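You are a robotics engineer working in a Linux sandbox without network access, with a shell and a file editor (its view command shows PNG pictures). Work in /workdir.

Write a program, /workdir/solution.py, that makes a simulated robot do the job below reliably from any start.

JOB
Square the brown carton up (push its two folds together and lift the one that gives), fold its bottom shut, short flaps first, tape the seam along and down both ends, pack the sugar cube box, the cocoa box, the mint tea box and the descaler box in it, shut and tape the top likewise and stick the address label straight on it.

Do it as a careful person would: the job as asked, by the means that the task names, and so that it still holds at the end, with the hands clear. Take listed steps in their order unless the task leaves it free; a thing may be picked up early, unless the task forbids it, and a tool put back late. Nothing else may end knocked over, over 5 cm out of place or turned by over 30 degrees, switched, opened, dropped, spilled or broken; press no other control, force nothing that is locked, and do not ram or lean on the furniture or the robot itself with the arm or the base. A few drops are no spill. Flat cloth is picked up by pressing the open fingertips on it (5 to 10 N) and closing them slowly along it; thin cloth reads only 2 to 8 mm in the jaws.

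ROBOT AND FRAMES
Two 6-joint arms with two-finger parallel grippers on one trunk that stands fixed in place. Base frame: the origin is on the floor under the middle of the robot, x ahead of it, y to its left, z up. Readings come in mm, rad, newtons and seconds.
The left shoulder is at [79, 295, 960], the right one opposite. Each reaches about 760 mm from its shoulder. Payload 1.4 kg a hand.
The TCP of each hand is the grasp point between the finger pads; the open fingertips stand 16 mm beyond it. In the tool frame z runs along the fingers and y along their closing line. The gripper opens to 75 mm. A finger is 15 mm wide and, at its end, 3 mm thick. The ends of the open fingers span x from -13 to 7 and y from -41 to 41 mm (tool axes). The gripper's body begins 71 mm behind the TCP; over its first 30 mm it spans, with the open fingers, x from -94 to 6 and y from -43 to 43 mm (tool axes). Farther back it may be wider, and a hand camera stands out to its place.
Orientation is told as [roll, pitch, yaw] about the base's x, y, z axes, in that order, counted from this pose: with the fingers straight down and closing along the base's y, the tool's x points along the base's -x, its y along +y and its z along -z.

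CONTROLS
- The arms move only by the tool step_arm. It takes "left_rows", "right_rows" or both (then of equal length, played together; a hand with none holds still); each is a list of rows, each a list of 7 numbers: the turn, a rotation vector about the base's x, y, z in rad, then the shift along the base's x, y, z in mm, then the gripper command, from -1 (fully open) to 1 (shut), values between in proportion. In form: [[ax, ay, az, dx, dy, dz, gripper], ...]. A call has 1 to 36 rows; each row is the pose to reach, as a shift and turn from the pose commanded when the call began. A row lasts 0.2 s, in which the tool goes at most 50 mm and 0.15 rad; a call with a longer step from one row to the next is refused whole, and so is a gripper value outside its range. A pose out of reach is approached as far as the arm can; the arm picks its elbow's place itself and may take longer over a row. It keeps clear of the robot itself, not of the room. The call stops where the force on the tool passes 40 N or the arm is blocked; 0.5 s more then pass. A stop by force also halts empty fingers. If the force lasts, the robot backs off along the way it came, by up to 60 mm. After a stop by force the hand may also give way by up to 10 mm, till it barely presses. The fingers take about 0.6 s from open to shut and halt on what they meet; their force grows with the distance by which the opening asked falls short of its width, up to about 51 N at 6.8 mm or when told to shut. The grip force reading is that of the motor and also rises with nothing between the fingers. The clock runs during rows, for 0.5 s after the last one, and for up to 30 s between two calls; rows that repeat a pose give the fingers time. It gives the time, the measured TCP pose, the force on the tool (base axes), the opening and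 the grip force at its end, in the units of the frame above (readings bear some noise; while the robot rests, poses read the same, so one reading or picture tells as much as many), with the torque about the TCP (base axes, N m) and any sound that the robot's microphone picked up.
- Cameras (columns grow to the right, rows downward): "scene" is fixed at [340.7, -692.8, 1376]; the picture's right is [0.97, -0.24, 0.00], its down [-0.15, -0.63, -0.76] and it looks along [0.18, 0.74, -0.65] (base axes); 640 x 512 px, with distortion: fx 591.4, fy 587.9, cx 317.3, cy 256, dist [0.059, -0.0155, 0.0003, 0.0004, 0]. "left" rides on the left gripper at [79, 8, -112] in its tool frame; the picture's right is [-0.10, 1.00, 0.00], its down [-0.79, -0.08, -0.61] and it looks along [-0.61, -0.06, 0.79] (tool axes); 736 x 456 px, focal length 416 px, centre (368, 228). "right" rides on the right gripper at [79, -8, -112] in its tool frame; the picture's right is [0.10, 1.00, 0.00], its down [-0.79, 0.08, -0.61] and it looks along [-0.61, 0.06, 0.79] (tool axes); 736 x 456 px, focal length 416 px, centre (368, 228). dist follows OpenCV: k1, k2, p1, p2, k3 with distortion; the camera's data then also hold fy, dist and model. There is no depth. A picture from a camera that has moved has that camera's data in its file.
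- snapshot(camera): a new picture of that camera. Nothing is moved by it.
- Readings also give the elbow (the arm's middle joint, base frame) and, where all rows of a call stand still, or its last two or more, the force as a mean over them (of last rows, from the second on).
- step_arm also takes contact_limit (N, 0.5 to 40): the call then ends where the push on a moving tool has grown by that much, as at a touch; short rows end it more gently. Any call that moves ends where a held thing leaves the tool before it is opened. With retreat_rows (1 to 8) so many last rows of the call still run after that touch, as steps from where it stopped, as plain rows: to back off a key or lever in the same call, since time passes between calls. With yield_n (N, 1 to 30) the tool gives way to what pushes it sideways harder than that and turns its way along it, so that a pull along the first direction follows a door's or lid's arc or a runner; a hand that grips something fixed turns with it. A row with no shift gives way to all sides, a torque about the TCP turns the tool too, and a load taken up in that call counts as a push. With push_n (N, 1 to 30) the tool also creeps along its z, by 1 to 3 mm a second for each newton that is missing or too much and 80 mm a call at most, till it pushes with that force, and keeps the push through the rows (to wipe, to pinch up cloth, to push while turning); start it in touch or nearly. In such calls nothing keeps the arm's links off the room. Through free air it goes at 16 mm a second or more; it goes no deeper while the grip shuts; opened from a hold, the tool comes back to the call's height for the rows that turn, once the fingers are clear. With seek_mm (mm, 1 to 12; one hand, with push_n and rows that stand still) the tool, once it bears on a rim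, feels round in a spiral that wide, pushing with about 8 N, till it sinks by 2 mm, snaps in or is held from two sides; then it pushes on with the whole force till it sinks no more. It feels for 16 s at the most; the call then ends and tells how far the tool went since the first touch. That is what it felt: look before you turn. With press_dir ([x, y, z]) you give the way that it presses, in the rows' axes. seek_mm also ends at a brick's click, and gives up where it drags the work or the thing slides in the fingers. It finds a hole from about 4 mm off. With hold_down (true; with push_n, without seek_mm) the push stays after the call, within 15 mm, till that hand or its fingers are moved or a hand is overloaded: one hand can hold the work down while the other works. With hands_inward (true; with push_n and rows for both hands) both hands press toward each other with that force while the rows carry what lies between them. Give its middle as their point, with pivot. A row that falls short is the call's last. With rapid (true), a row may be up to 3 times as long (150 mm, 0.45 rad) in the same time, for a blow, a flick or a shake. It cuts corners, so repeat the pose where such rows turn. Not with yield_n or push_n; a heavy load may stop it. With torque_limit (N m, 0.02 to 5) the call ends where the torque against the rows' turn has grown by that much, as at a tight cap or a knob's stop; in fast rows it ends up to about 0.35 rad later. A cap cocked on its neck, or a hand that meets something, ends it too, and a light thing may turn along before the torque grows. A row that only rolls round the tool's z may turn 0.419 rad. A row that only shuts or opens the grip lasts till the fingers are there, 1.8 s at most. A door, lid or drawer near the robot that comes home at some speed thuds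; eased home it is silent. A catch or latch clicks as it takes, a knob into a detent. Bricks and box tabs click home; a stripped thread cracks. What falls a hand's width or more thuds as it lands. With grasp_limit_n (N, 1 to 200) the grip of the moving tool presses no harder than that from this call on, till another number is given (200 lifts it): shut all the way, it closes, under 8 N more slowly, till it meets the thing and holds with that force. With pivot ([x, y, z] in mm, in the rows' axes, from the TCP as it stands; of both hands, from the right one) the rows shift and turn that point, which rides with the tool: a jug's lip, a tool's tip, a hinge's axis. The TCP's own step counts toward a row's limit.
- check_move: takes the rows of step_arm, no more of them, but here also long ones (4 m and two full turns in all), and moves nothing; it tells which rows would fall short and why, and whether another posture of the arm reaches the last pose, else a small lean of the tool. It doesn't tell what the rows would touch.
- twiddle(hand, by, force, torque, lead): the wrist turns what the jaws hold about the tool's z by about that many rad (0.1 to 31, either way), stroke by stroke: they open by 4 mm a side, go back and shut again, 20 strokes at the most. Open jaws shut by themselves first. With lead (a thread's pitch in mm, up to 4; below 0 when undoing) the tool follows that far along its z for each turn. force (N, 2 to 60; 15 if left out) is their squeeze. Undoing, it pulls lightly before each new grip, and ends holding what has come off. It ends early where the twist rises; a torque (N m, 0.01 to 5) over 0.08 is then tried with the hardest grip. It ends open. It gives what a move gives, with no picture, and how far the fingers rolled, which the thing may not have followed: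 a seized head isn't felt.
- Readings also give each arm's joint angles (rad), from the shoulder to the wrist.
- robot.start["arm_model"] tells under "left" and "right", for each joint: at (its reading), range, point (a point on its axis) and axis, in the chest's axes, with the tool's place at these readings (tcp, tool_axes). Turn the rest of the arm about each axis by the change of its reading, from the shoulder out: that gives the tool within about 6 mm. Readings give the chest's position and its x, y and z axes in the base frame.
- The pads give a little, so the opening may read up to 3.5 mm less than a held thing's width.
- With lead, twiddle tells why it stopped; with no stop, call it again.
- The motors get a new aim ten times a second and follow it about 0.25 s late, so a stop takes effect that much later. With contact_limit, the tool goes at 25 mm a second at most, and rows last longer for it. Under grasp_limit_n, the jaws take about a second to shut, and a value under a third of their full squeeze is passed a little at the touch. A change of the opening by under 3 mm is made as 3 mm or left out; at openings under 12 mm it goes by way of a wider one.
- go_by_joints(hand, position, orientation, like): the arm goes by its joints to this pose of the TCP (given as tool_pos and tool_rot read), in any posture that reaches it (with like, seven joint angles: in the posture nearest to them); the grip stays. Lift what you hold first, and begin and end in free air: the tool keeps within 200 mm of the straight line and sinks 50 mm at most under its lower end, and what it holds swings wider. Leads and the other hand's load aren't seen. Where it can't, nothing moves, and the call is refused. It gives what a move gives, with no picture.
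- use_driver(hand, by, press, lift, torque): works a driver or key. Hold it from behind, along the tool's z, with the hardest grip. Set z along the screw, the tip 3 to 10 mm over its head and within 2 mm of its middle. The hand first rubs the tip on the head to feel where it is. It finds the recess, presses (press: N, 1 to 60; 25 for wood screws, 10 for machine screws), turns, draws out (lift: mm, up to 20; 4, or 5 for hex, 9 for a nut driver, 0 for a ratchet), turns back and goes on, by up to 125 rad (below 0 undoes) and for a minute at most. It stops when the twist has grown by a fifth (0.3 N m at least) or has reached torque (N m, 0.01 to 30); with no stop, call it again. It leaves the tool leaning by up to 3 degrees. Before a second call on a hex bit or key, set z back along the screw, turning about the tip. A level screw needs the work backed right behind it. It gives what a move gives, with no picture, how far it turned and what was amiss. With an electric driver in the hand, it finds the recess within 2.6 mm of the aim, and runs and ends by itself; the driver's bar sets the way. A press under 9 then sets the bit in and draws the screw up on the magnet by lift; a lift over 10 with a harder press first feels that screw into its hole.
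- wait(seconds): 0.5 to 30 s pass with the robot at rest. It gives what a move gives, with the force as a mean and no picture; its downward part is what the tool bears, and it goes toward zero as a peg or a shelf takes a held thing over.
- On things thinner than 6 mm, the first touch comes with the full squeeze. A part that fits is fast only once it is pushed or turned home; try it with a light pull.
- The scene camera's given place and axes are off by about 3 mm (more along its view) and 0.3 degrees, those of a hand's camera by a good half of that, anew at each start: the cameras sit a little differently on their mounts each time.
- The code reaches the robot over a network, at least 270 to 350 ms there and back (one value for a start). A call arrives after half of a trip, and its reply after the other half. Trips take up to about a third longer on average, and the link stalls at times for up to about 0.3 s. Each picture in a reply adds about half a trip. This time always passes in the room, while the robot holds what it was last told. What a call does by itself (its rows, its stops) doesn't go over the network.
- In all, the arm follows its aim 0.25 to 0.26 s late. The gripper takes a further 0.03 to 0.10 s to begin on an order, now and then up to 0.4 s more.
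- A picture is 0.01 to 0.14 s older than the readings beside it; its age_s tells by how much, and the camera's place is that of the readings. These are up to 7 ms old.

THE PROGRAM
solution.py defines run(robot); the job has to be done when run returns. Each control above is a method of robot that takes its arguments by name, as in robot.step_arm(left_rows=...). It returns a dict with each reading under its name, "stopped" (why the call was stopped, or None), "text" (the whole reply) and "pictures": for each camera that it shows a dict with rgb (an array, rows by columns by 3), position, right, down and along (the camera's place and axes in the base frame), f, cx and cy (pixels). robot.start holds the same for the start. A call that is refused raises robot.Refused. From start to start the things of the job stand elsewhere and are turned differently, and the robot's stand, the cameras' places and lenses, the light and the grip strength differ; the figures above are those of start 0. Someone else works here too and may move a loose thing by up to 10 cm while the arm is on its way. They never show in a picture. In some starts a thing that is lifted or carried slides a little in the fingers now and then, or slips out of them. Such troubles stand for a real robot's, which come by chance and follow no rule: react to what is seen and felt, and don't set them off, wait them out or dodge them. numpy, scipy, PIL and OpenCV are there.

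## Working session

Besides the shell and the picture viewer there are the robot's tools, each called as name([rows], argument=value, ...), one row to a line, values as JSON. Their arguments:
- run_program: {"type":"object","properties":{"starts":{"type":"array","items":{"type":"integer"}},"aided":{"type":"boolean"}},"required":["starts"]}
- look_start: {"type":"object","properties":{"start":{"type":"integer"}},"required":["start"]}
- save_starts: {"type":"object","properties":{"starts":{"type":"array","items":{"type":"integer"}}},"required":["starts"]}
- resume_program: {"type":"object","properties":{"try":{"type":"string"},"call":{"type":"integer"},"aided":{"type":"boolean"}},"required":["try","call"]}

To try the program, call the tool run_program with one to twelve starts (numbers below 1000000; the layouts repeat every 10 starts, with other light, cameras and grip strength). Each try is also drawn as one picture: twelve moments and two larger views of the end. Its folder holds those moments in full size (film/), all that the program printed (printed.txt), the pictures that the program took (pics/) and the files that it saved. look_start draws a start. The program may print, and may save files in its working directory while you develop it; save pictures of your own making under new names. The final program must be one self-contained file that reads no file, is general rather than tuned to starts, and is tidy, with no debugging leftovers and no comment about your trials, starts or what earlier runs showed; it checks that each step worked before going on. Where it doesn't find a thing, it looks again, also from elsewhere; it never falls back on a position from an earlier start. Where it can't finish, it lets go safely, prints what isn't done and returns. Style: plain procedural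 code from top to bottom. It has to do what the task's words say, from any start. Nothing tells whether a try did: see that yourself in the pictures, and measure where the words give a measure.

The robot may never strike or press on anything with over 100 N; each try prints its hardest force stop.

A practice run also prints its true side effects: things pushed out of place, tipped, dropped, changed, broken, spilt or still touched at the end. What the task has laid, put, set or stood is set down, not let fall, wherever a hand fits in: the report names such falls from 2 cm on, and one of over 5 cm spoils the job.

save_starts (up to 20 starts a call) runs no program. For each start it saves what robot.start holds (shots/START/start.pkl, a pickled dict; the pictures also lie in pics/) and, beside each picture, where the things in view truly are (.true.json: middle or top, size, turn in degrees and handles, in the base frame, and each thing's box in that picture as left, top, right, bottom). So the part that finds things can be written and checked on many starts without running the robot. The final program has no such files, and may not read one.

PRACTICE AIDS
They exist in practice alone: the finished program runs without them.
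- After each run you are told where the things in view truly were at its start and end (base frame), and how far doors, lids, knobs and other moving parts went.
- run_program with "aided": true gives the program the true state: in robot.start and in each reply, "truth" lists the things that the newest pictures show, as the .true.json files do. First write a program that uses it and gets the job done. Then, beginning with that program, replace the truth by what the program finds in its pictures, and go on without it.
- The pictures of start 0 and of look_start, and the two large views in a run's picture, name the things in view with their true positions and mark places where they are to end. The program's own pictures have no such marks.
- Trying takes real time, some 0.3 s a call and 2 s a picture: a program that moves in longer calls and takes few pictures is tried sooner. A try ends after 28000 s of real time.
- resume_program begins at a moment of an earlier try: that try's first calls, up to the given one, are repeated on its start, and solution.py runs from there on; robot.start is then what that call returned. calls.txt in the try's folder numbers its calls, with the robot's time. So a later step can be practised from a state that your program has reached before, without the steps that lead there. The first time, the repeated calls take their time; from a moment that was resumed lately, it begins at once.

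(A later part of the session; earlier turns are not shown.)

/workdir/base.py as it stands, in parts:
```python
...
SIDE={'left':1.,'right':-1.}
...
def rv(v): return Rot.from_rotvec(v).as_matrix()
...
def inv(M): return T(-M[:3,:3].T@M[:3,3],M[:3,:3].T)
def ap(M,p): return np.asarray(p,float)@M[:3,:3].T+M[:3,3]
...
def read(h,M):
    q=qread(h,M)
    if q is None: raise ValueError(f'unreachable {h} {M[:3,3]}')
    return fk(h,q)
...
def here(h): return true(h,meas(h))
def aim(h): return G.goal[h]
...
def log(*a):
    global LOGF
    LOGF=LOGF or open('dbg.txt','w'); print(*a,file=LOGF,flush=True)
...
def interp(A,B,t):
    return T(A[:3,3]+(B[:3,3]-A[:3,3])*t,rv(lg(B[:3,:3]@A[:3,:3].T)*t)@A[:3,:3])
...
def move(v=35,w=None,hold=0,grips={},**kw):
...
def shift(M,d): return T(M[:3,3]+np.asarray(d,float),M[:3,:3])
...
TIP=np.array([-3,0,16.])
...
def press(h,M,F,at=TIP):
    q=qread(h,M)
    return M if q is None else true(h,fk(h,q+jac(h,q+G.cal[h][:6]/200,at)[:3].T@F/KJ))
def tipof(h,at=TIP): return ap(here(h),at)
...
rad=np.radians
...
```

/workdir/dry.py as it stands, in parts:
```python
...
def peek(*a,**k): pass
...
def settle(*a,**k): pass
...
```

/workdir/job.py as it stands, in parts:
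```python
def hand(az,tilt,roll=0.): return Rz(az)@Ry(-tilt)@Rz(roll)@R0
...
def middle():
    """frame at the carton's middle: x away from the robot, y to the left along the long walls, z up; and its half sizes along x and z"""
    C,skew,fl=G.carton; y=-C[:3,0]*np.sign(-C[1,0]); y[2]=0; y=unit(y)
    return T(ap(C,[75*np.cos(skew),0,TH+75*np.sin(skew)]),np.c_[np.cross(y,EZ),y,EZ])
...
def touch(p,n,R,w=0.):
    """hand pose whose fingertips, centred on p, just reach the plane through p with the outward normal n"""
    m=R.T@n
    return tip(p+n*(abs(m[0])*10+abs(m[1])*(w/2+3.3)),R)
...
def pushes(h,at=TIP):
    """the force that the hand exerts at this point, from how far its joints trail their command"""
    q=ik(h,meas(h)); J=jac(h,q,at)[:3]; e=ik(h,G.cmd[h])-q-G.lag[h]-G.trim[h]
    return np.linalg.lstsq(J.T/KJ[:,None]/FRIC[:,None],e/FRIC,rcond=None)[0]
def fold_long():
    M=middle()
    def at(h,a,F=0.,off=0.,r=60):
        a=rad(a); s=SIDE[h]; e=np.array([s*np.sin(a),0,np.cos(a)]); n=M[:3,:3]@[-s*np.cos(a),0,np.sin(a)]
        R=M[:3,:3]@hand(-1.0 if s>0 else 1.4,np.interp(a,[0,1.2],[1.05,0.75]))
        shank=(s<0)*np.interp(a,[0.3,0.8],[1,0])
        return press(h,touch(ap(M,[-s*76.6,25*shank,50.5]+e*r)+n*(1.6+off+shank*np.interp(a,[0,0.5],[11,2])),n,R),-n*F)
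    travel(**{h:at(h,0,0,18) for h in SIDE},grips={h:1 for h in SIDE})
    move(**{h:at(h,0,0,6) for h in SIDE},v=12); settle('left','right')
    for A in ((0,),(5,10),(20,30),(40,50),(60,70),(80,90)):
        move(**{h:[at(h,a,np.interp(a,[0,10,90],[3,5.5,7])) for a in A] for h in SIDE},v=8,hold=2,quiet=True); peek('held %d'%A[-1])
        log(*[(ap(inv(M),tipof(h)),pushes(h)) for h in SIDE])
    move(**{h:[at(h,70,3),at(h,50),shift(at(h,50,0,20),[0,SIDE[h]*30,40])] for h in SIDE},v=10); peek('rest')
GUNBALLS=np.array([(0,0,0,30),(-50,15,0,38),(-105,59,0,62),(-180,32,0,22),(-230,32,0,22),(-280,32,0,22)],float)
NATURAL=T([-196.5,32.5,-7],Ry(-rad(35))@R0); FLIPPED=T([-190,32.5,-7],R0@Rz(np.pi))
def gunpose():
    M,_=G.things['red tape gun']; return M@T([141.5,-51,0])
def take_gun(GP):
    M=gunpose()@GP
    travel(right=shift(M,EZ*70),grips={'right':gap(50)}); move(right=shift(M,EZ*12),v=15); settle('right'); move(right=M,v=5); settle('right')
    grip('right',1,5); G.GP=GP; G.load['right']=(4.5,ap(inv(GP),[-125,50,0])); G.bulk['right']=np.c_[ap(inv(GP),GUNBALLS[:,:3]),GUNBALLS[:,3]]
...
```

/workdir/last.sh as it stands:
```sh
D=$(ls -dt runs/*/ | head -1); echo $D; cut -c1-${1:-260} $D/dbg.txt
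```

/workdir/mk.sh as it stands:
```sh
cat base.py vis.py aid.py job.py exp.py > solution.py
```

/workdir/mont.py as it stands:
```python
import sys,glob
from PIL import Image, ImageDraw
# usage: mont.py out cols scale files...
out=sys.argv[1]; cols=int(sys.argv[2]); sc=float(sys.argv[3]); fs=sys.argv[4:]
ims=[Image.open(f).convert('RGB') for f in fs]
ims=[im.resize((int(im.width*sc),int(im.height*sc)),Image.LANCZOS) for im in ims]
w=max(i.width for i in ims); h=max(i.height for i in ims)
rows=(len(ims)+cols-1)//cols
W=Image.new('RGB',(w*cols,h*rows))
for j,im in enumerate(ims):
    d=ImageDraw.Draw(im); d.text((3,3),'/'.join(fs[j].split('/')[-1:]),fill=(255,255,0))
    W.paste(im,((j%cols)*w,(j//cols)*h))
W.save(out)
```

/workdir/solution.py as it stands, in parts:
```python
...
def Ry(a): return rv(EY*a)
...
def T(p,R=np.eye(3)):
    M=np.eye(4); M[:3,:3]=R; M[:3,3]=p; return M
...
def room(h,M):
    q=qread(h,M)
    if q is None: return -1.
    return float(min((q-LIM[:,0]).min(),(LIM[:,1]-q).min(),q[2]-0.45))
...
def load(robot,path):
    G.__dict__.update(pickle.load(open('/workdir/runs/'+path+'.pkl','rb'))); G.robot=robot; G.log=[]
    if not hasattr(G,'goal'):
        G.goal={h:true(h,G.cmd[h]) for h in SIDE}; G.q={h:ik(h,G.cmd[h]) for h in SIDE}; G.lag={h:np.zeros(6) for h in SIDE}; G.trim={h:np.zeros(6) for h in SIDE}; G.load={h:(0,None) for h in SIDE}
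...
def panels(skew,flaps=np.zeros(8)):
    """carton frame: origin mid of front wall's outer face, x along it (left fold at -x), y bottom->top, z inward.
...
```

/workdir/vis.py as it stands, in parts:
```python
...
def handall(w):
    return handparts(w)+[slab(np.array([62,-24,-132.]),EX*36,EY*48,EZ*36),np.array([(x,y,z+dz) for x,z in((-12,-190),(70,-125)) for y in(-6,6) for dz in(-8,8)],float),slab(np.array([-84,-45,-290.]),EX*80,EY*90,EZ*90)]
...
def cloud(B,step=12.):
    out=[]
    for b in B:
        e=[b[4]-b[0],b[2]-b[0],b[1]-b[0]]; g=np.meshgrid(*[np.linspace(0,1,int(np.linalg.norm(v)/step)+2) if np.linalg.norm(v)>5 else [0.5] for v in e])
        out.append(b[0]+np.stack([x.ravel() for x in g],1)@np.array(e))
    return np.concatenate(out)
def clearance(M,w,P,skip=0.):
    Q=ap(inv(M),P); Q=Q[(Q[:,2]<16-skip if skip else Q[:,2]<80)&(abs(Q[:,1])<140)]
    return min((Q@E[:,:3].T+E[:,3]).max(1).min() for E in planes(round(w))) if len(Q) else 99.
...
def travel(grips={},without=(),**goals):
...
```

resume_program(try="045_start2", call=134, aided=true)

```text
start 2: the program ran to its end; ended at 358 s after 21 calls; force stops 0; side effects: none; picture: runs/046_start2/film.png
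truly, at the start (base frame, mm): brown carton middle [455.0, 44.0, 752.0], turned -90.0 degrees; sugar cube box middle [360.0, 244.0, 768.0], turned 0.0 degrees; brown carton inside top [410.0, 44.0, 828.0], turned -90.0 degrees; cocoa box middle [360.0, 344.0, 770.0], turned 0.0 degrees; mint tea box middle [485.0, 244.0, 770.0], turned 0.0 degrees; descaler box middle [485.0, 344.0, 765.0], turned 0.0 degrees; address label middle [614.0, 269.0, 825.0], turned -90.0 degrees; brown carton front bottom flap middle [366.0, 44.0, 752.0], turned to 0.0 degrees (shut 90.0, open 0.0); brown carton left bottom flap middle [370.0, 74.0, 758.0], turned to 0.0 degrees (shut 90.0, open 0.0); brown carton back bottom flap middle [366.0, -106.0, 761.0], turned to 0.0 degrees (shut 90.0, open 0.0); brown carton right bottom flap middle [370.0, -136.0, 754.0], turned to -0.0 degrees (shut 90.0, open 0.0); brown carton left wall middle [455.0, 74.0, 758.0], turned to 2.0 degrees (shut 90.0, open 0.0); brown carton back wall middle [455.0, -106.0, 761.0], turned to 178.0 degrees (shut 90.0, open 0.0); brown carton right wall middle [455.0, -136.0, 754.0], turned to 2.0 degrees (shut 90.0, open 0.0); brown carton left top flap middle [540.0, 74.0, 758.0], turned to 0.0 degrees (shut 90.0, open 0.0); brown carton front top flap middle [544.0, 44.0, 752.0], turned to 0.0 degrees (shut 90.0, open 0.0)
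truly, at the end (base frame, mm): brown carton middle [334.0, -20.0, 876.0], turned -99.0 degrees; sugar cube box middle [360.0, 244.0, 768.0], turned 0.0 degrees; brown carton inside top [410.0, -32.0, 921.0], turned -99.0 degrees; cocoa box middle [360.0, 344.0, 770.0], turned 0.0 degrees; mint tea box middle [485.0, 244.0, 770.0], turned 0.0 degrees; descaler box middle [485.0, 344.0, 765.0], turned 0.0 degrees; address label middle [614.0, 269.0, 825.0], turned -90.0 degrees; brown carton back bottom flap middle [468.0, -48.0, 961.0], turned to 26.2 degrees (shut 90.0, open 0.0); brown carton front bottom flap middle [362.0, -24.0, 952.0], turned to 48.4 degrees (shut 90.0, open 0.0); brown carton left bottom flap middle [419.0, 33.0, 919.0], turned to 96.9 degrees (shut 90.0, open 0.0); brown carton right bottom flap middle [400.0, -103.0, 918.0], turned to 97.2 degrees (shut 90.0, open 0.0); brown carton back wall middle [485.0, -50.0, 876.0], turned to 92.6 degrees (shut 90.0, open 0.0); brown carton left wall middle [426.0, 70.0, 876.0], turned to 87.4 degrees (shut 90.0, open 0.0); brown carton right wall middle [393.0, -141.0, 876.0], turned to 87.4 degrees (shut 90.0, open 0.0); brown carton front top flap middle [335.0, -20.0, 788.0], turned to 1.4 degrees (shut 90.0, open 0.0); brown carton left top flap middle [426.0, 70.0, 792.0], turned to -0.0 degrees (shut 90.0, open 0.0)
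truly, parts that move: brown carton front bottom flap turns from 90 (shut) to 0 (open) degrees: 0 at the start, 0 to 90.5 on the way, 48.4 at the end; brown carton left bottom flap turns from 90 (shut) to 0 (open) degrees: 0 at the start, 0 to 160.8 on the way, 96.9 at the end; brown carton back bottom flap turns from 90 (shut) to 0 (open) degrees: 0 at the start, 0 to 52 on the way, 26.2 at the end; brown carton right bottom flap turns from 90 (shut) to 0 (open) degrees: -0 at the start, -0 to 161.4 on the way, 97.2 at the end; brown carton left wall turns from 90 (shut) to 0 (open) degrees: 2 at the start, 2 to 90.7 on the way, 87.4 at the end; brown carton back wall turns from 90 (shut) to 0 (open) degrees: 178 at the start, 89.3 to 178 on the way, 92.6 at the end; brown carton right wall turns from 90 (shut) to 0 (open) degrees: 2 at the start, 2 to 90.7 on the way, 87.4 at the end; brown carton left top flap turns from 90 (shut) to 0 (open) degrees: 0 at the start, 0 to 0 on the way, -0 at the end
SAVED long call 155
```

```bash
cd /workdir; sh last.sh; python3 mont.py tmp/m.png 4 0.6 $(ls -dt runs/*/ | head -1)/pics/*.png
```

```text
runs/046_start2/
   TRUE  mid [427.5 -25.5 876.4] u [  -1.4 -100.    -0.1] w [   0.     0.1 -100. ] skew 90 flaps [ 0. 97.  0. 97.  1. -0.  1. -0.] 10 0.9
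travel left 1 lack 0
travel right 1 lack 0
#138 t=333.4 L [328.8 -10.4 993.6] e=[-0.9  0.7  1.4] r=[-0.3 -0.2 -0.1] F=[-5.4  2.8 -2.5] w=0.0/41.5; R [524.3 -16.2 990.8] e=[-0.   0.8 -1.5] r=[-0.2  0.1 -0. ] F=[9.3 1.9 1.3] w=0.0/41.5; 
   settled 2 ('left', array([-0.3, -0.1, -0.4])) ('right', array([-0.4,  0.4,  1.2]))
   TRUE held 0 mid [423.3 -25.  876.4] u [  -2.  -100.    -0.1] w [   0.1    0.  -100. ] skew 90 flaps [ 4. 97.  6. 97.  1. -0.  1. -0.] 12 0.8
(array([-76. ,   4.5, 111.8]), array([1. , 0. , 0.6])) (array([ 83.4,  26.2, 110.8]), array([-1.3,  0.6, -0.6]))
   TRUE held 10 mid [423.9 -25.2 876.4] u [  -2.7 -100.     0. ] w [   0.1   -0.  -100. ] skew 90 flaps [13. 97. 14. 97.  1. -0.  1. -0.] 12 0.8
(array([-65.4,   5. , 110. ]), array([3.4, 0.1, 0.3])) (array([ 70.6,  25.6, 107.5]), array([-3.5,  1. , -1.8]))
   TRUE held 30 mid [427.6 -33.3 876.3] u [ -7.4 -99.7   0.1] w [  -0.1   -0.1 -100. ] skew 88 flaps [24. 97. 26. 97.  1. -0.  1. -0.] 10 0.7
(array([-50. ,   3. , 105.3]), array([ 4.9, -0.6, -2.8])) (array([ 55.6,  10.6, 102.3]), array([-5.3,  0.4, -1.9]))
   TRUE held 50 mid [425.4 -35.4 876.3] u [ -8.2 -99.7  -0.1] w [   0.    0. -100.] skew 87 flaps [42. 97. 33. 97.  3. -0. -0. -0.] 10 0.6
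(array([-37.2,   0.7,  94.7]), array([ 4.6, -0.6, -5.2])) (array([46.6,  2.9, 98.5]), array([-6. , -1.5, -3.7]))
   TRUE held 70 mid [424.1 -35.4 876.3] u [ -8.2 -99.7  -0. ] w [  -0.1    0.1 -100. ] skew 87 flaps [66. 97. 46. 97.  4. -0. -1. -0.] 12 0.8
(array([-26.1,  -0.5,  76.6]), array([ 2.6,  0.1, -5.9])) (array([38.5,  2. , 87.5]), array([-4.1, -0.3, -6.9]))
   TRUE held 90 mid [420.1 -35.  876. ] u [ -8.5 -99.6   0.1] w [   0.3   -0.1 -100. ] skew 87 flaps [90. 97. 52. 97.  6. -0. -4. -0.] 12 0.6
(array([-25.9,  -1.1,  54.1]), array([ 1. ,  0.5, -5.9])) (array([41.8, -1.2, 75.9]), array([-2.5,  0.8, -8.5]))
#154 t=357.1 L [ 371.7   17.5 1031.7] e=[-0.7  0.5 -2.8] r=[0.5 0.2 0.3] F=[ 0.6 -2.  -1.1] w=0.0/41.3; R [ 474.8  -71.6 1040.5] e=[-0.2 -1.8  3.5] r=[-0.1 -0.5 -0.2] F=[-8.9 -1.1 -5.2] w=0.0/41.9; 
   TRUE rest mid [409.4 -35.1 876.2] u [-15.5 -98.8  -0.2] w [  -0.     0.2 -100. ] skew 87 flaps [48. 97. 26. 97.  1. -0. -4. -0.] 10 0.7
```

```bash
cd /workdir; python3 - <<'E'
s=open('job.py').read()
a=s.index('def fold_long'); b=s.index('GUNBALLS=')
s=s[:a]+'''def fold_long():
    M=middle()
    def normal(h,a): return M[:3,:3]@[-SIDE[h]*np.cos(rad(a)),0,np.sin(rad(a))]
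    def at(h,a,off=0.,r=62):
        n=normal(h,a); a=rad(a); s=SIDE[h]; e=np.array([s*np.sin(a),0,np.cos(a)])
        R=M[:3,:3]@hand(-1.0 if s>0 else 1.4,np.interp(a,[0,1.2],[1.05,0.75]))
        shank=(s<0)*np.interp(a,[0.3,0.8],[1,0])
        return touch(ap(M,[-s*76.6,25*shank,50.5]+e*r)+n*(1.6+off+shank*np.interp(a,[0,0.5],[13,3])),n,R)
    def angle(h): return min(range(-10,110),key=lambda a:abs((tipof(h)-ap(at(h,a),TIP))@normal(h,a)))
    travel(**{h:at(h,0,18) for h in SIDE},grips={h:1 for h in SIDE})
    move(**{h:at(h,0,6) for h in SIDE},v=12); settle('left','right')
    F={h:3. for h in SIDE}; A={h:-12 for h in SIDE}
    for k in range(14):
        goal=min(min(A.values())+15,94)
        move(**{h:press(h,at(h,goal),-normal(h,goal-5)*F[h]) for h in SIDE},v=8,hold=1,quiet=True); peek('held %d'%goal)
        A={h:angle(h) for h in SIDE}; F={h:np.clip(-pushes(h)@normal(h,A[h]),4,9) for h in SIDE}
        log(A,*[(ap(inv(M),tipof(h)),pushes(h)) for h in SIDE])
        if min(A.values())>84: break
    move(**{h:[press(h,at(h,72),-normal(h,72)*3),at(h,50),shift(at(h,50,20),[0,SIDE[h]*30,40])] for h in SIDE},v=10); peek('rest')
'''+s[b:]
open('job.py','w').write(s)
E
sh mk.sh; python3 dry.py
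```

```text
dry ok, calls 142 worst (0.3891252548991404, 'right', 141, array([ 0.3,  0.5,  1. ,  1.1,  0.9, -0.9]))
```

resume_program(try="045_start2", call=134, aided=true)

```text
start 2: the program ran to its end; ended at 371 s after 37 calls; force stops 0; side effects: none; picture: runs/047_start2/film.png
truly, at the start (base frame, mm): brown carton middle [455.0, 44.0, 752.0], turned -90.0 degrees; sugar cube box middle [360.0, 244.0, 768.0], turned 0.0 degrees; brown carton inside top [410.0, 44.0, 828.0], turned -90.0 degrees; cocoa box middle [360.0, 344.0, 770.0], turned 0.0 degrees; mint tea box middle [485.0, 244.0, 770.0], turned 0.0 degrees; descaler box middle [485.0, 344.0, 765.0], turned 0.0 degrees; address label middle [614.0, 269.0, 825.0], turned -90.0 degrees; brown carton front bottom flap middle [366.0, 44.0, 752.0], turned to 0.0 degrees (shut 90.0, open 0.0); brown carton left bottom flap middle [370.0, 74.0, 758.0], turned to 0.0 degrees (shut 90.0, open 0.0); brown carton back bottom flap middle [366.0, -106.0, 761.0], turned to 0.0 degrees (shut 90.0, open 0.0); brown carton right bottom flap middle [370.0, -136.0, 754.0], turned to -0.0 degrees (shut 90.0, open 0.0); brown carton left wall middle [455.0, 74.0, 758.0], turned to 2.0 degrees (shut 90.0, open 0.0); brown carton back wall middle [455.0, -106.0, 761.0], turned to 178.0 degrees (shut 90.0, open 0.0); brown carton right wall middle [455.0, -136.0, 754.0], turned to 2.0 degrees (shut 90.0, open 0.0); brown carton left top flap middle [540.0, 74.0, 758.0], turned to 0.0 degrees (shut 90.0, open 0.0); brown carton front top flap middle [544.0, 44.0, 752.0], turned to 0.0 degrees (shut 90.0, open 0.0)
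truly, at the end (base frame, mm): brown carton middle [348.0, -27.0, 876.0], turned -94.0 degrees; sugar cube box middle [360.0, 244.0, 768.0], turned 0.0 degrees; brown carton inside top [424.0, -32.0, 921.0], turned -94.0 degrees; cocoa box middle [360.0, 344.0, 770.0], turned 0.0 degrees; mint tea box middle [485.0, 244.0, 770.0], turned 0.0 degrees; descaler box middle [485.0, 344.0, 765.0], turned 0.0 degrees; address label middle [614.0, 269.0, 825.0], turned -90.0 degrees; brown carton back bottom flap middle [476.0, -42.0, 956.0], turned to 40.4 degrees (shut 90.0, open 0.0); brown carton front bottom flap middle [378.0, -29.0, 950.0], turned to 53.2 degrees (shut 90.0, open 0.0); brown carton left bottom flap middle [427.0, 34.0, 919.0], turned to 96.9 degrees (shut 90.0, open 0.0); brown carton right bottom flap middle [421.0, -104.0, 918.0], turned to 97.2 degrees (shut 90.0, open 0.0); brown carton back wall middle [500.0, -44.0, 876.0], turned to 92.6 degrees (shut 90.0, open 0.0); brown carton left wall middle [431.0, 71.0, 876.0], turned to 87.4 degrees (shut 90.0, open 0.0); brown carton right wall middle [417.0, -142.0, 876.0], turned to 87.4 degrees (shut 90.0, open 0.0); brown carton front top flap middle [349.0, -27.0, 788.0], turned to 1.9 degrees (shut 90.0, open 0.0); brown carton left top flap middle [431.0, 71.0, 792.0], turned to -0.0 degrees (shut 90.0, open 0.0)
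truly, parts that move: brown carton front bottom flap turns from 90 (shut) to 0 (open) degrees: 0 at the start, 0 to 90.5 on the way, 53.2 at the end; brown carton left bottom flap turns from 90 (shut) to 0 (open) degrees: 0 at the start, 0 to 97 on the way, 96.9 at the end; brown carton back bottom flap turns from 90 (shut) to 0 (open) degrees: 0 at the start, 0 to 72 on the way, 40.4 at the end; brown carton right bottom flap turns from 90 (shut) to 0 (open) degrees: -0 at the start, -0 to 97.4 on the way, 97.2 at the end; brown carton left wall turns from 90 (shut) to 0 (open) degrees: 2 at the start, 2 to 90.5 on the way, 87.4 at the end; brown carton back wall turns from 90 (shut) to 0 (open) degrees: 178 at the start, 89.6 to 178 on the way, 92.6 at the end; brown carton right wall turns from 90 (shut) to 0 (open) degrees: 2 at the start, 2 to 90.5 on the way, 87.4 at the end; brown carton left top flap turns from 90 (shut) to 0 (open) degrees: 0 at the start, 0 to 0 on the way, -0 at the end
SAVED long call 171
```

```bash
cd /workdir; sh last.sh; python3 mont.py tmp/m.png 4 0.6 $(ls -dt runs/*/ | head -1)/pics/*.png
```

```text
runs/047_start2/
   TRUE  mid [427.5 -25.5 876.4] u [  -1.4 -100.    -0.1] w [   0.     0.1 -100. ] skew 90 flaps [ 0. 97.  0. 97.  1. -0.  1. -0.] 10 0.9
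travel left 1 lack 0
travel right 1 lack 0
#138 t=333.5 L [329.8 -11.1 996.5] e=[0.1 0.1 2.3] r=[-0.4 -0.2 -0.1] F=[-3.3  2.3 -0.5] w=0.0/41.3; R [526.  -16.7 990. ] e=[-0.3  0.3 -4.2] r=[-0.2  0.5 -0.1] F=[7.3 1.5 1.9] w=0.0/41.7; 
   settled 2 ('left', array([ 1.3, -0. , -0. ])) ('right', array([-1.4,  0.1,  3.2]))
   TRUE held 3 mid [425.7 -25.  876.4] u [  -1.1 -100.    -0. ] w [   0.1    0.  -100. ] skew 90 flaps [ 6. 97.  6. 97.  1. -0.  1. -0.] 12 0.8
{'left': 10, 'right': 10} (array([-70.6,   1.9, 117.3]), array([0.3, 1.2, 0.9])) (array([ 82.3,  26.9, 112.4]), array([-1. ,  0.8, -0.9]))
   TRUE held 25 mid [428.  -29.5 876.3] u [ -3.7 -99.9  -0.1] w [  -0.1    0.1 -100. ] skew 90 flaps [16. 97. 20. 97.  1. -0.  1. -0.] 10 0.5
{'left': 22, 'right': 24} (array([-56.8,  -1.4, 112.4]), array([ 4.5, -0.6, -1.7])) (array([ 63.3,  17.8, 110.2]), array([-4.5, -0.4, -0.8]))
   TRUE held 37 mid [427.9 -34.8 876.3] u [ -4.8 -99.9   0. ] w [   0.   -0. -100.] skew 87 flaps [26. 97. 26. 97.  1. -0.  1. -0.] 10 0.8
{'left': 33, 'right': 32} (array([-46. ,  -2.4, 107.6]), array([ 4.9, -0.5, -3. ])) (array([ 54. ,   8.4, 106.3]), array([-4.9, -0.5, -1.8]))
   TRUE held 47 mid [426.3 -36.6 876.3] u [ -6.8 -99.8  -0.2] w [   0.2    0.2 -100. ] skew 87 flaps [38. 97. 31. 97.  2. -0.  0. -0.] 10 0.6
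{'left': 44, 'right': 39} (array([-36.9,  -4.2, 100.7]), array([ 4.4,  0.7, -3.3])) (array([ 47.3,   4.6, 103.4]), array([-5.7, -1.8, -2.5]))
   TRUE held 54 mid [426.  -36.5 876.4] u [ -6.6 -99.8  -0.1] w [   0.2    0.  -100. ] skew 87 flaps [44. 97. 43. 97.  2. -0. -0. -0.] 12 0.8
{'left': 49, 'right': 50} (array([-32.9,  -4.7,  96.7]), array([ 4.3,  0.2, -4.6])) (array([37. ,  3.3, 96.5]), array([-5. , -1.2, -3.9]))
   TRUE held 64 mid [425.8 -36.5 876.3] u [ -6.7 -99.8  -0. ] w [  -0.1    0.  -100. ] skew 87 flaps [53. 97. 48. 97.  2. -0. -0. -0.] 12 0.6
{'left': 58, 'right': 56} (array([-28.6,  -3.1,  88.3]), array([ 4.5, -0.5, -6.1])) (array([35.5, -2.2, 90.2]), array([-4.3,  0.6, -6.1]))
   TRUE held 71 mid [424.4 -36.4 876.2] u [ -6.9 -99.8  -0. ] w [   0.1   -0.  -100. ] skew 87 flaps [70. 97. 58. 97.  3. -0. -1. -0.] 12 0.7
{'left': 74, 'right': 67} (array([-24.9,   0.5,  73.2]), array([ 3.3,  0.3, -5.8])) (array([30.7, -5.5, 80.4]), array([-3.7,  1.6, -8.7]))
   TRUE held 82 mid [420.4 -36.1 876.1] u [ -6.7 -99.8   0.2] w [   0.1   -0.2 -100. ] skew 87 flaps [87. 97. 72. 97.  6. -0. -3. -0.] 12 0.7
{'left': 91, 'right': 82} (array([-26.2,   0.6,  57.8]), array([ 1.8,  0.9, -4. ])) (array([ 32.8, -10.7,  65.5]), array([-3.6,  2.2, -9.6]))
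   TRUE held 94 mid [421.  -36.3 876.2] u [ -6.6 -99.8   0.1] w [  -0.1   -0.1 -100. ] skew 87 flaps [90. 97. 72. 97.  6. -0. -3. -0.] 12 0.6
{'left': 95, 'right': 83} (array([-25.9,  -0.3,  54.8]), array([ 2.7, -1.5, -5.1])) (array([38.9, -9.2, 63.8]), array([ -1.9,   2.7, -11.6]))
   TRUE held 94 mid [421.1 -36.3 876.2] u [ -6.6 -99.8   0.1] w [  -0.1   -0.1 -100. ] skew 87 flaps [90. 97. 72. 97.  5. -0. -3. -0.] 12 0.8
{'left': 96, 'right': 83} (array([-25.8,   0. ,  54.5]), array([ 2.5, -1.3, -5.6])) (array([39. , -9.2, 63.8]), array([ -1.9,   2.7, -11.7]))
   TRUE held 94 mid [421.3 -36.3 876.2] u [ -6.8 -99.8   0.1] w [   0.2   -0.1 -100. ] skew 87 flaps [90. 97. 72. 97.  5. -0. -2. -0.] 12 0.7
{'left': 96, 'right': 83} (array([-25.6,  -0.1,  54.2]), array([ 2.5, -1.3, -6.1])) (array([39. , -9.2, 63.8]), array([ -1.9,   2.7, -11.6]))
   TRUE held 94 mid [421.3 -36.3 876.2] u [ -6.8 -99.8   0.1] w [   0.2   -0.1 -100. ] skew 87 flaps [90. 97. 72. 97.  5. -0. -2. -0.] 12 0.7
{'left': 96, 'right': 83} (array([-25.7,   0. ,  54.1]), array([ 2.5, -1.3, -6.6])) (array([39.1, -9.2, 63.8]), array([ -1.9,   2.7, -11.6]))
   TRUE held 94 mid [421.8 -36.3 876.2] u [ -6.6 -99.8   0.1] w [   0.1   -0.1 -100. ] skew 87 flaps [90. 97. 72. 97.  5. -0. -2. -0.] 12 0.7
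{'left': 97, 'right': 83} (array([-25.5,   0.1,  53.9]), array([ 2.3, -1.1, -6.9])) (array([39. , -9.1, 63.8]), array([ -1.9,   2.7, -11.6]))
   TRUE held 94 mid [421.8 -36.3 876.2] u [ -6.7 -99.8   0.1] w [   0.    -0.1 -100. ] skew 87 flaps [90. 97. 72. 97.  5. -0. -2. -0.] 12 0.7
{'left': 97, 'right': 83} (array([-25.5,   0.1,  53.9]), array([ 2.3, -1.1, -7.1])) (array([39. , -9.1, 63.8]), array([ -1.9,   2.7, -11.6]))
#170 t=370.1 L [ 373.9   16.5 1034.8] e=[-0.  -0.4 -0.9] r=[0.2 0.1 0.1] F=[-1.5  0.6 -4.5] w=0.0/42.1; R [ 473.2  -70.5 1041. ] e=[-0.1 -0.7  2.7] r=[ 0.  -0.5 -0.4] F=[-5.2 -0.9 -4.8] w=0.0/41.2; 
   TRUE rest mid [424.  -35.3 876.3] u [ -6.5 -99.8  -0.1] w [  -0.1    0.2 -100. ] skew 87 flaps [53. 97. 40. 97.  2. -0. -2. -0.] 10 0.7
```

```bash
cd /workdir; python3 - <<'E'
s=open('job.py').read()
s=s.replace("def at(h,a,off=0.,r=62):\n        n=normal","def at(h,a,off=0.,r=64):\n        n=normal")
s=s.replace("[-s*76.6,25*shank,50.5]+e*r)+n*(1.6+off+shank*np.interp(a,[0,0.5],[13,3])),n,R)","[-s*76.6,-s*6,50.5]+e*r)+n*(off-2+shank*np.interp(a,[0,0.5],[12,3])),n,R)")
s=s.replace("at(h,0,18) for h","at(h,0,22) for h").replace("move(**{h:at(h,0,6) for h in SIDE},v=12); settle('left','right')\n    F={h:3. for h in SIDE}; A={h:-12 for h in SIDE}","move(**{h:at(h,0,9) for h in SIDE},v=12); settle('left','right')\n    F={h:-normal(h,0)*4 for h in SIDE}; A={h:0 for h in SIDE}")
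s=s.replace("goal=min(min(A.values())+15,94)","goal=min(min(A.values())+15,92)")
s=s.replace("press(h,at(h,goal),-normal(h,goal-5)*F[h])","press(h,at(h,goal),rv(M[:3,1]*SIDE[h]*rad(goal-A[h]))@F[h])")
s=s.replace("F={h:np.clip(-pushes(h)@normal(h,A[h]),4,9) for h in SIDE}","F={h:pushes(h) for h in SIDE}\n        F={h:f*np.clip(np.linalg.norm(f),4,9)/np.linalg.norm(f) for h,f in F.items()}")
s=s.replace("range(14):\n        goal","range(10):\n        goal")
open('job.py','w').write(s)
E
sh mk.sh; python3 dry.py
```

```text
dry ok, calls 148 worst (0.4167280957195896, 'right', 147, array([ 0.3,  0.5,  1.1,  1.1,  0.9, -0.9]))
```

resume_program(try="045_start2", call=134, aided=true)

```text
start 2: the program ran to its end; ended at 365 s after 29 calls; force stops 0; side effects: none; picture: runs/048_start2/film.png
truly, at the start (base frame, mm): brown carton middle [455.0, 44.0, 752.0], turned -90.0 degrees; sugar cube box middle [360.0, 244.0, 768.0], turned 0.0 degrees; brown carton inside top [410.0, 44.0, 828.0], turned -90.0 degrees; cocoa box middle [360.0, 344.0, 770.0], turned 0.0 degrees; mint tea box middle [485.0, 244.0, 770.0], turned 0.0 degrees; descaler box middle [485.0, 344.0, 765.0], turned 0.0 degrees; address label middle [614.0, 269.0, 825.0], turned -90.0 degrees; brown carton front bottom flap middle [366.0, 44.0, 752.0], turned to 0.0 degrees (shut 90.0, open 0.0); brown carton left bottom flap middle [370.0, 74.0, 758.0], turned to 0.0 degrees (shut 90.0, open 0.0); brown carton back bottom flap middle [366.0, -106.0, 761.0], turned to 0.0 degrees (shut 90.0, open 0.0); brown carton right bottom flap middle [370.0, -136.0, 754.0], turned to -0.0 degrees (shut 90.0, open 0.0); brown carton left wall middle [455.0, 74.0, 758.0],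 turned to 2.0 degrees (shut 90.0, open 0.0); brown carton back wall middle [455.0, -106.0, 761.0], turned to 178.0 degrees (shut 90.0, open 0.0); brown carton right wall middle [455.0, -136.0, 754.0], turned to 2.0 degrees (shut 90.0, open 0.0); brown carton left top flap middle [540.0, 74.0, 758.0], turned to 0.0 degrees (shut 90.0, open 0.0); brown carton front top flap middle [544.0, 44.0, 752.0], turned to 0.0 degrees (shut 90.0, open 0.0)
truly, at the end (base frame, mm): brown carton middle [341.0, -23.0, 876.0], turned -94.0 degrees; sugar cube box middle [360.0, 244.0, 768.0], turned 0.0 degrees; brown carton inside top [418.0, -29.0, 921.0], turned -94.0 degrees; cocoa box middle [360.0, 344.0, 770.0], turned 0.0 degrees; mint tea box middle [485.0, 244.0, 770.0], turned 0.0 degrees; descaler box middle [485.0, 344.0, 765.0], turned 0.0 degrees; address label middle [614.0, 269.0, 825.0], turned -90.0 degrees; brown carton front bottom flap middle [369.0, -25.0, 953.0], turned to 47.1 degrees (shut 90.0, open 0.0); brown carton back bottom flap middle [475.0, -34.0, 960.0], turned to 31.4 degrees (shut 90.0, open 0.0); brown carton left bottom flap middle [423.0, 39.0, 919.0], turned to 96.8 degrees (shut 90.0, open 0.0); brown carton right bottom flap middle [413.0, -98.0, 918.0], turned to 97.2 degrees (shut 90.0, open 0.0); brown carton back wall middle [495.0, -36.0, 876.0], turned to 90.6 degrees (shut 90.0, open 0.0); brown carton left wall middle [426.0, 77.0, 876.0], turned to 89.4 degrees (shut 90.0, open 0.0); brown carton right wall middle [411.0, -136.0, 876.0], turned to 89.4 degrees (shut 90.0, open 0.0); brown carton front top flap middle [343.0, -23.0, 788.0], turned to 1.9 degrees (shut 90.0, open 0.0); brown carton left top flap middle [426.0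, 77.0, 792.0], turned to -0.0 degrees (shut 90.0, open 0.0)
truly, parts that move: brown carton front bottom flap turns from 90 (shut) to 0 (open) degrees: 0 at the start, 0 to 85.2 on the way, 47.1 at the end; brown carton left bottom flap turns from 90 (shut) to 0 (open) degrees: 0 at the start, 0 to 97 on the way, 96.8 at the end; brown carton back bottom flap turns from 90 (shut) to 0 (open) degrees: 0 at the start, 0 to 58.9 on the way, 31.4 at the end; brown carton right bottom flap turns from 90 (shut) to 0 (open) degrees: -0 at the start, -0 to 97.4 on the way, 97.2 at the end; brown carton left wall turns from 90 (shut) to 0 (open) degrees: 2 at the start, 2 to 92.4 on the way, 89.4 at the end; brown carton back wall turns from 90 (shut) to 0 (open) degrees: 178 at the start, 87.6 to 178 on the way, 90.6 at the end; brown carton right wall turns from 90 (shut) to 0 (open) degrees: 2 at the start, 2 to 92.4 on the way, 89.4 at the end; brown carton left top flap turns from 90 (shut) to 0 (open) degrees: 0 at the start, 0 to 0 on the way, -0 at the end
SAVED long call 163
```

```bash
cd /workdir; sh last.sh
```

```text
runs/048_start2/
   TRUE  mid [427.5 -25.5 876.4] u [  -1.4 -100.    -0.1] w [   0.     0.1 -100. ] skew 90 flaps [ 0. 97.  0. 97.  1. -0.  1. -0.] 10 0.9
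travel left 1 lack 0
travel right 1 lack 0
#138 t=333.5 L [330.1 -17.2 999.2] e=[-0.2 -0.1  3. ] r=[-0.5 -0.4 -0. ] F=[-3.1  2.2 -0.3] w=0.0/41.3; R [523.9 -36.1 992.2] e=[-0.6 -0.1 -4. ] r=[-0.5  0.5 -0.3] F=[6.9 1.1 1.8] w=0.0/41.7; 
   settled 2 ('left', array([ 0.3, -0.3,  1.4])) ('right', array([-1.5,  0.1,  0.5]))
   TRUE held 15 mid [428.6 -25.8 876.4] u [ -4.8 -99.9  -0. ] w [   0.1    0.  -100. ] skew 91 flaps [13. 97. 14. 97.  1. -0.  1. -0.] 12 0.8
{'left': 16, 'right': 16} (array([-60.4,  -3.4, 112.6]), array([ 3.7, -0.7, -0.7])) (array([ 70.4,   4.1, 113.9]), array([-3.2,  1. , -1.5]))
   TRUE held 31 mid [430.  -27.5 876.4] u [ -6.3 -99.8  -0.1] w [  -0.     0.1 -100. ] skew 92 flaps [21. 97. 25. 97.  1. -0.  1. -0.] 10 0.6
{'left': 26, 'right': 27} (array([-49.5,  -7. , 108.4]), array([ 5.1, -1.9, -2.9])) (array([ 56.5,   3. , 107.8]), array([-4.2,  1.3, -2.4]))
   TRUE held 41 mid [430.  -27.5 876.3] u [ -6.4 -99.8  -0.1] w [  -0.     0.1 -100. ] skew 92 flaps [30. 97. 30. 97.  1. -0.  1. -0.] 10 0.7
{'left': 35, 'right': 33} (array([-41.8,  -9.1, 102.8]), array([ 5.8, -2.6, -5. ])) (array([ 50.6,   3.2, 104.7]), array([-5.5,  1.1, -3. ]))
   TRUE held 48 mid [428.1 -27.4 876.4] u [ -6.4 -99.8  -0.1] w [  -0.     0.1 -100. ] skew 92 flaps [44. 97. 46. 97.  2. -0. -0. -0.] 12 0.8
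{'left': 47, 'right': 49} (array([-33.5,  -9.8,  94.1]), array([ 5. , -2.1, -5.6])) (array([35.5,  4. , 94.7]), array([-5.4,  0.8, -3.4]))
   TRUE held 62 mid [426.1 -28.3 876.2] u [ -6.6 -99.8   0. ] w [   0.1   -0.  -100. ] skew 92 flaps [62. 97. 53. 97.  4. -0. -1. -0.] 12 0.8
{'left': 63, 'right': 57} (array([-28.7,  -8.4,  79.4]), array([ 4.5, -2. , -6.5])) (array([29.6,  0.4, 88.1]), array([-4.6,  3. , -7.5]))
   TRUE held 72 mid [425.6 -27.5 876.2] u [ -6.8 -99.8  -0. ] w [  -0.    0. -100.] skew 91 flaps [77. 97. 58. 97.  4. -0. -1. -0.] 12 0.7
{'left': 78, 'right': 64} (array([-25.3,  -4.2,  66. ]), array([ 4.2, -1.8, -6.3])) (array([36.2, -2.8, 77.6]), array([ -3.8,   5.2, -11.3]))
   TRUE held 79 mid [427.  -26.8 876.3] u [ -6.5 -99.8  -0.1] w [   0.1    0.1 -100. ] skew 91 flaps [85. 97. 59. 97.  3. -0. -0. -0.] 12 0.6
{'left': 85, 'right': 63} (array([-22.2,  -2.7,  59.6]), array([ 5.1, -2.3, -5.8])) (array([42.3, -2.1, 74.9]), array([ -2.6,   5.9, -11.5]))
   TRUE held 78 mid [428.3 -27.  876.5] u [ -6.7 -99.8  -0. ] w [   0.3    0.  -100. ] skew 91 flaps [84. 97. 54. 97.  2. -0.  1. -0.] 12 0.7
{'left': 83, 'right': 57} (array([-16.8,  -1.7,  62.4]), array([ 5.8, -2.8, -4.3])) (array([46.6, -1.6, 78. ]), array([ -2.3,   6. , -10.9]))
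   TRUE held 72 mid [428.2 -26.8 876.5] u [ -6.5 -99.8  -0.1] w [   0.1    0.1 -100. ] skew 91 flaps [81. 97. 48. 97.  2. -0.  1. -0.] 12 0.8
{'left': 80, 'right': 52} (array([-11.8,  -0.7,  66.6]), array([ 4.8, -2.4, -0.7])) (array([48.3, -0.9, 81.1]), array([-2.4,  5.7, -9.8]))
   TRUE held 67 mid [428.2 -26.8 876.5] u [ -6.5 -99.8  -0.1] w [   0.     0.1 -100. ] skew 91 flaps [77. 97. 45. 97.  2. -0.  1. -0.] 12 0.8
{'left': 74, 'right': 49} (array([-13.7,  -3.8,  72.5]), array([ 3.2, -1.7,  2.7])) (array([47.3,  1.2, 85. ]), array([-2.7,  5.2, -9.2]))
#162 t=364.2 L [ 378.2   10.2 1034.7] e=[ 0.5 -0.7  0.5] r=[-0.1 -0.  -0.1] F=[-0.7 -0.3 -2.8] w=0.0/41.7; R [ 468.3  -63.9 1039.5] e=[-1.3 -0.2  2.7] r=[ 0.3 -0.2 -0.1] F=[-9.3 -1.  -4.7] w=0.0/42.2; 
   TRUE rest mid [418.1 -29.4 876.3] u [ -7.3 -99.7  -0.2] w [   0.1    0.2 -100. ] skew 89 flaps [47. 97. 31. 97.  2. -0.  1. -0.] 10 0.8
```

```bash
cd /workdir; python3 - <<'E'
s=open('job.py').read()
s=s.replace("hand(-1.0 if s>0 else 1.4,np.interp(a,[0,1.2],[1.05,0.75]))","hand(-1.1 if s>0 else 1.4,1.08)")
s=s.replace("shank=(s<0)*np.interp(a,[0.3,0.8],[1,0])","shank=(s<0)*np.interp(a,[0.3,1.0],[1,0])")
s=s.replace("[-s*76.6,-s*6,50.5]","[-s*76.6,s*np.interp(a,[0.5,1.2],[-5,12]),50.5]")
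s=s.replace("log(A,*[(ap(inv(M),tipof(h)),pushes(h)) for h in SIDE])","log(A,*[(ap(inv(M),tipof(h)),pushes(h)) for h in SIDE],between(here('left'),here('right')),between(aim('left'),aim('right')))")
open('job.py','w').write(s)
s=open('aid.py').read()
s+='''def between(A,B,w=0):
    P=cloud([X for X in handall(w) if len(X)==8 ],8)
    return round(clearance(A,w,ap(B,P)))
'''
open('aid.py','w').write(s)
E
sh mk.sh; python3 dry.py
```

```text
dry ok, calls 145 worst (0.4987246150771587, 'right', 135, array([ 0.3,  0.3,  1.3,  1. ,  0.8, -0.9]))
```

resume_program(try="045_start2", call=134, aided=true)

```text
start 2: the program ran to its end; ended at 356 s after 21 calls; force stops 0; side effects: none; picture: runs/049_start2/film.png
truly, at the start (base frame, mm): brown carton middle [455.0, 44.0, 752.0], turned -90.0 degrees; sugar cube box middle [360.0, 244.0, 768.0], turned 0.0 degrees; brown carton inside top [410.0, 44.0, 828.0], turned -90.0 degrees; cocoa box middle [360.0, 344.0, 770.0], turned 0.0 degrees; mint tea box middle [485.0, 244.0, 770.0], turned 0.0 degrees; descaler box middle [485.0, 344.0, 765.0], turned 0.0 degrees; address label middle [614.0, 269.0, 825.0], turned -90.0 degrees; brown carton front bottom flap middle [366.0, 44.0, 752.0], turned to 0.0 degrees (shut 90.0, open 0.0); brown carton left bottom flap middle [370.0, 74.0, 758.0], turned to 0.0 degrees (shut 90.0, open 0.0); brown carton back bottom flap middle [366.0, -106.0, 761.0], turned to 0.0 degrees (shut 90.0, open 0.0); brown carton right bottom flap middle [370.0, -136.0, 754.0], turned to -0.0 degrees (shut 90.0, open 0.0); brown carton left wall middle [455.0, 74.0, 758.0], turned to 2.0 degrees (shut 90.0, open 0.0); brown carton back wall middle [455.0, -106.0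, 761.0], turned to 178.0 degrees (shut 90.0, open 0.0); brown carton right wall middle [455.0, -136.0, 754.0], turned to 2.0 degrees (shut 90.0, open 0.0); brown carton left top flap middle [540.0, 74.0, 758.0], turned to 0.0 degrees (shut 90.0, open 0.0); brown carton front top flap middle [544.0, 44.0, 752.0], turned to 0.0 degrees (shut 90.0, open 0.0)
truly, at the end (base frame, mm): brown carton middle [413.0, -22.0, 876.0], turned -120.0 degrees; sugar cube box middle [360.0, 244.0, 768.0], turned 0.0 degrees; brown carton inside top [480.0, -60.0, 921.0], turned -120.0 degrees; mint tea box middle [485.0, 244.0, 770.0], turned 0.0 degrees; brown carton front bottom flap middle [415.0, -23.0, 965.0], turned to 3.4 degrees (shut 90.0, open 0.0); brown carton back bottom flap middle [530.0, -92.0, 961.0], turned to 27.4 degrees (shut 90.0, open 0.0); brown carton right bottom flap middle [445.0, -121.0, 919.0], turned to 97.0 degrees (shut 90.0, open 0.0); brown carton left bottom flap middle [513.0, -1.0, 919.0], turned to 96.6 degrees (shut 90.0, open 0.0); brown carton back wall middle [545.0, -101.0, 876.0], turned to 91.0 degrees (shut 90.0, open 0.0); brown carton right wall middle [426.0, -154.0, 876.0], turned to 89.0 degrees (shut 90.0, open 0.0); brown carton left wall middle [533.0, 31.0, 876.0], turned to 89.0 degrees (shut 90.0, open 0.0); brown carton front top flap middle [413.0, -22.0, 788.0], turned to -0.5 degrees (shut 90.0, open 0.0); brown carton right top flap middle [426.0, -154.0, 792.0], turned to -0.0 degrees (shut 90.0, open 0.0); brown carton back top flap middle [545.0, -100.0, 788.0], turned to 1.0 degrees (shut 90.0, open 0.0); brown carton left top flap middle [533.0, 31.0, 792.0], turned to -0.0 degrees (shut 90.0, open 0.0); red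 tape gun middle [479.0, -331.0, 779.0], turned 0.0 degrees
truly, parts that move: brown carton front bottom flap turns from 90 (shut) to 0 (open) degrees: 0 at the start, 0 to 17.7 on the way, 3.4 at the end; brown carton left bottom flap turns from 90 (shut) to 0 (open) degrees: 0 at the start, 0 to 97 on the way, 96.6 at the end; brown carton back bottom flap turns from 90 (shut) to 0 (open) degrees: 0 at the start, 0 to 57.3 on the way, 27.4 at the end; brown carton right bottom flap turns from 90 (shut) to 0 (open) degrees: -0 at the start, -0 to 97.4 on the way, 97 at the end; brown carton left wall turns from 90 (shut) to 0 (open) degrees: 2 at the start, 2 to 92.4 on the way, 89 at the end; brown carton back wall turns from 90 (shut) to 0 (open) degrees: 178 at the start, 87.6 to 178 on the way, 91 at the end; brown carton right wall turns from 90 (shut) to 0 (open) degrees: 2 at the start, 2 to 92.4 on the way, 89 at the end; brown carton left top flap turns from 90 (shut) to 0 (open) degrees: 0 at the start, 0 to 0 on the way, -0 at the end
SAVED long call 155
```

```bash
cd /workdir; sh last.sh
```

```text
runs/049_start2/
   TRUE  mid [427.5 -25.5 876.4] u [  -1.4 -100.    -0.1] w [   0.     0.1 -100. ] skew 90 flaps [ 0. 97.  0. 97.  1. -0.  1. -0.] 10 0.9
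travel left 1 lack 0
travel right 1 lack 0
#138 t=333.4 L [330.6 -14.  997.2] e=[-1.3  1.3  1.5] r=[-0.1 -0.1 -0.2] F=[-3.7  2.4 -0.6] w=0.0/41.3; R [524.3 -37.1 992.9] e=[-0.1  0.1 -2.8] r=[-0.3  0.3 -0. ] F=[7.5 1.1 1.9] w=0.0/41.7; 
   settled 2 ('left', array([ 0.9, -0.7,  1.2])) ('right', array([-0.9,  0.6,  0.1]))
   TRUE held 15 mid [429.3 -25.5 876.4] u [ -5.5 -99.9  -0.1] w [  -0.     0.1 -100. ] skew 92 flaps [13. 97. 14. 97.  1. -0.  1. -0.] 12 0.8
{'left': 17, 'right': 15} (array([-59.6,  -2.9, 110.9]), array([2.6, 0.9, 0.1])) (array([ 69.9,   6.1, 118.4]), array([-3.9, -0. , -2.3])) 54 56
   TRUE held 30 mid [434.7 -28.6 876.4] u [ -7.8 -99.7  -0.1] w [  -0.1    0.1 -100. ] skew 92 flaps [15. 97. 30. 97. -0. -0.  2. -0.] 12 0.8
{'left': 25, 'right': 27} (array([-51.6,  -4.2, 109.9]), array([ 5.5, -0.7, -2.2])) (array([ 55.7,   2.5, 110.2]), array([-4.4, -0.4, -3. ])) 46 49
   TRUE held 40 mid [435.5 -30.5 876.3] u [ -8.  -99.7  -0.1] w [   0.1    0.1 -100. ] skew 91 flaps [18. 97. 38. 97. -1. -0.  2. -0.] 12 0.7
{'left': 30, 'right': 34} (array([-51. ,  -4.7, 100.9]), array([ 6.6, -0.2, -3.5])) (array([ 49.1,  -0.7, 104.9]), array([-5.3, -1.2, -3.2])) 40 41
   TRUE held 45 mid [445.5 -29.7 876.2] u [ -9.9 -99.5  -0.1] w [  -0.1    0.1 -100. ] skew 90 flaps [18. 97. 57. 97. -2. -0.  5. -0.] 12 0.9
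{'left': 45, 'right': 49} (array([-44.1,   2.2,  89.4]), array([ 6.1,  0.7, -3.6])) (array([37.2, -6.4, 94.6]), array([-5.1, -0.8, -2.8])) 40 36
   TRUE held 60 mid [478.9 -44.2 876.5] u [-31.9 -94.8  -0.1] w [   0.     0.1 -100. ] skew 89 flaps [ 4. 97. 27. 97. -1. -0.  1. -0.] 12 0.7
{'left': 83, 'right': 85} (array([-16.5,  27. ,  65.3]), array([ 1.4,  0.4, -1.2])) (array([  0. , -13.1,  63.9]), array([-1.8, -0.6, -0.5])) 38 38
   TRUE held 92 mid [479.3 -61.3 876.5] u [-49.9 -86.7  -0. ] w [   0.1   -0.1 -100. ] skew 89 flaps [ 3. 97. 27. 97. -0. -0.  1. -0.] 12 0.7
{'left': 105, 'right': 101} (array([-7. , 26.5, 39.4]), array([-0.3,  0.8,  0.5])) (array([ -8.7, -15.8,  41.4]), array([-0.5,  0.3, -0.8])) 35 35
#154 t=355.1 L [ 376.2   21.  1031.9] e=[-0.7 -2.1 -0.4] r=[-0.4  0.1  0. ] F=[-0.1 -0.7 -2.3] w=0.0/41.6; R [ 468.6  -75.3 1038.5] e=[-1.5  0.1  4.3] r=[ 0.3 -0.8 -0.3] F=[-6.7  0.1 -2.3] w=0.0/41.7; 
   TRUE rest mid [479.3 -61.3 876.5] u [-49.9 -86.7  -0. ] w [   0.1   -0.1 -100. ] skew 89 flaps [ 3. 97. 27. 97. -0. -0.  1. -0.] 12 0.7
```

```bash
cd /workdir; cat > t.py <<'E'
exec(open('solution.py').read())
load(None,'045_start2/st_short')
for pos in ((430,-25,876.4),(470,-40,876.4),(430,-25,802),(380,-25,876)):
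  M=T(pos); C=M@T([-78.2,0,0],np.array([[0,0,1],[-1,0,0],[0,-1,0.]]))
  print(pos)
  for flip in (0,1):
    for gam in (0,15,30,45):
      for r in (40,55):
        out=[]
        for h in SIDE:
            s=SIDE[h]; ms=[]; cl=[]
            for a in (0,25,50,70,80):
                b=rad(a); e=np.array([s*np.sin(b),0,np.cos(b)])
                R=Ry(s*b)@hand(-s*np.pi/2,np.pi/2-rad(gam),flip*np.pi)
                P=M@T([-s*76.6,s*86,50.5]+e*r,R); ms.append(room(h,P))
                B=ap(C,panels(np.pi/2,rad(np.array([a,95,a,95,0,0,0,0.]))))
                own=4 if s>0 else 6
                cl.append(clearance(P,3,cloud(np.delete(B,own,0),5)))
            out+=[np.round(ms,2).tolist(),np.round(cl).astype(int).tolist()]
        if min(out[0]+out[2])>-0.1 or (r==55 and pos[0]==430 and pos[2]>850): print(flip,gam,r,*out)
E
python3 t.py
```

```text
(430, -25, 876.4)
0 0 40 [0.2, 0.18, 0.16, 0.14, 0.1] [33, 21, 10, 1, -4] [0.02, 0.02, 0.02, 0.03, 0.03] [33, 21, 10, 1, -4]
0 0 55 [0.2, 0.17, 0.16, 0.15, 0.15] [47, 31, 16, -2, -2] [0.02, 0.02, 0.02, 0.03, 0.03] [47, 31, 16, -2, -2]
0 15 55 [0.34, 0.22, 0.11, 0.04, -0.45] [36, 32, 7, -6, -5] [0.24, 0.28, 0.32, 0.34, 0.29] [36, 32, 7, -6, -5]
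0 30 55 [0.58, 0.42, -0.1, -0.86, -1.0] [31, 28, 5, -7, -8] [0.32, 0.57, 0.64, 0.52, 0.28] [31, 28, 5, -7, -8]
0 45 55 [0.77, 0.22, -1.0, -1.0, -1.0] [28, 25, 3, -8, -10] [0.11, 0.74, 0.68, 0.48, 0.29] [28, 25, 3, -8, -10]
1 0 55 [-1.04, -0.6, -0.16, -0.13, -0.14] [12, 11, 4, -2, -6] [-0.99, -0.74, -0.3, 0.02, 0.02] [12, 11, 4, -2, -6]
1 15 55 [-0.26, -0.37, -0.38, -0.13, -0.19] [24, 20, 10, 2, -3] [0.23, 0.24, 0.26, 0.27, 0.27] [24, 20, 10, 2, -3]
1 30 55 [0.03, 0.06, 0.1, -0.36, -0.57] [32, 25, 15, 5, -1] [0.42, 0.45, 0.47, 0.5, 0.42] [32, 25, 15, 5, -1]
1 45 55 [0.08, 0.15, -0.2, -0.62, -0.82] [33, 29, 16, 3, 1] [0.26, 0.42, 0.45, 0.48, 0.36] [33, 29, 16, 3, 1]
(470, -40, 876.4)
(430, -25, 802)
(380, -25, 876)
0 0 40 [0.19, 0.17, 0.1, 0.02, -0.03] [33, 21, 10, 1, -4] [0.02, 0.03, 0.03, 0.03, -0.02] [33, 21, 10, 1, -4]
0 0 55 [0.25, 0.21, 0.17, 0.07, 0.02] [47, 31, 16, -2, -2] [0.02, 0.03, 0.03, 0.04, -0.04] [47, 31, 16, -2, -2]
0 15 40 [0.39, 0.24, 0.12, 0.03, -0.01] [24, 23, 13, -2, -3] [0.24, 0.28, 0.33, 0.35, 0.19] [24, 23, 13, -2, -3]
0 15 55 [0.39, 0.24, 0.12, 0.03, -0.0] [36, 32, 7, -6, -5] [0.24, 0.29, 0.33, 0.36, 0.17] [36, 32, 7, -6, -5]
```

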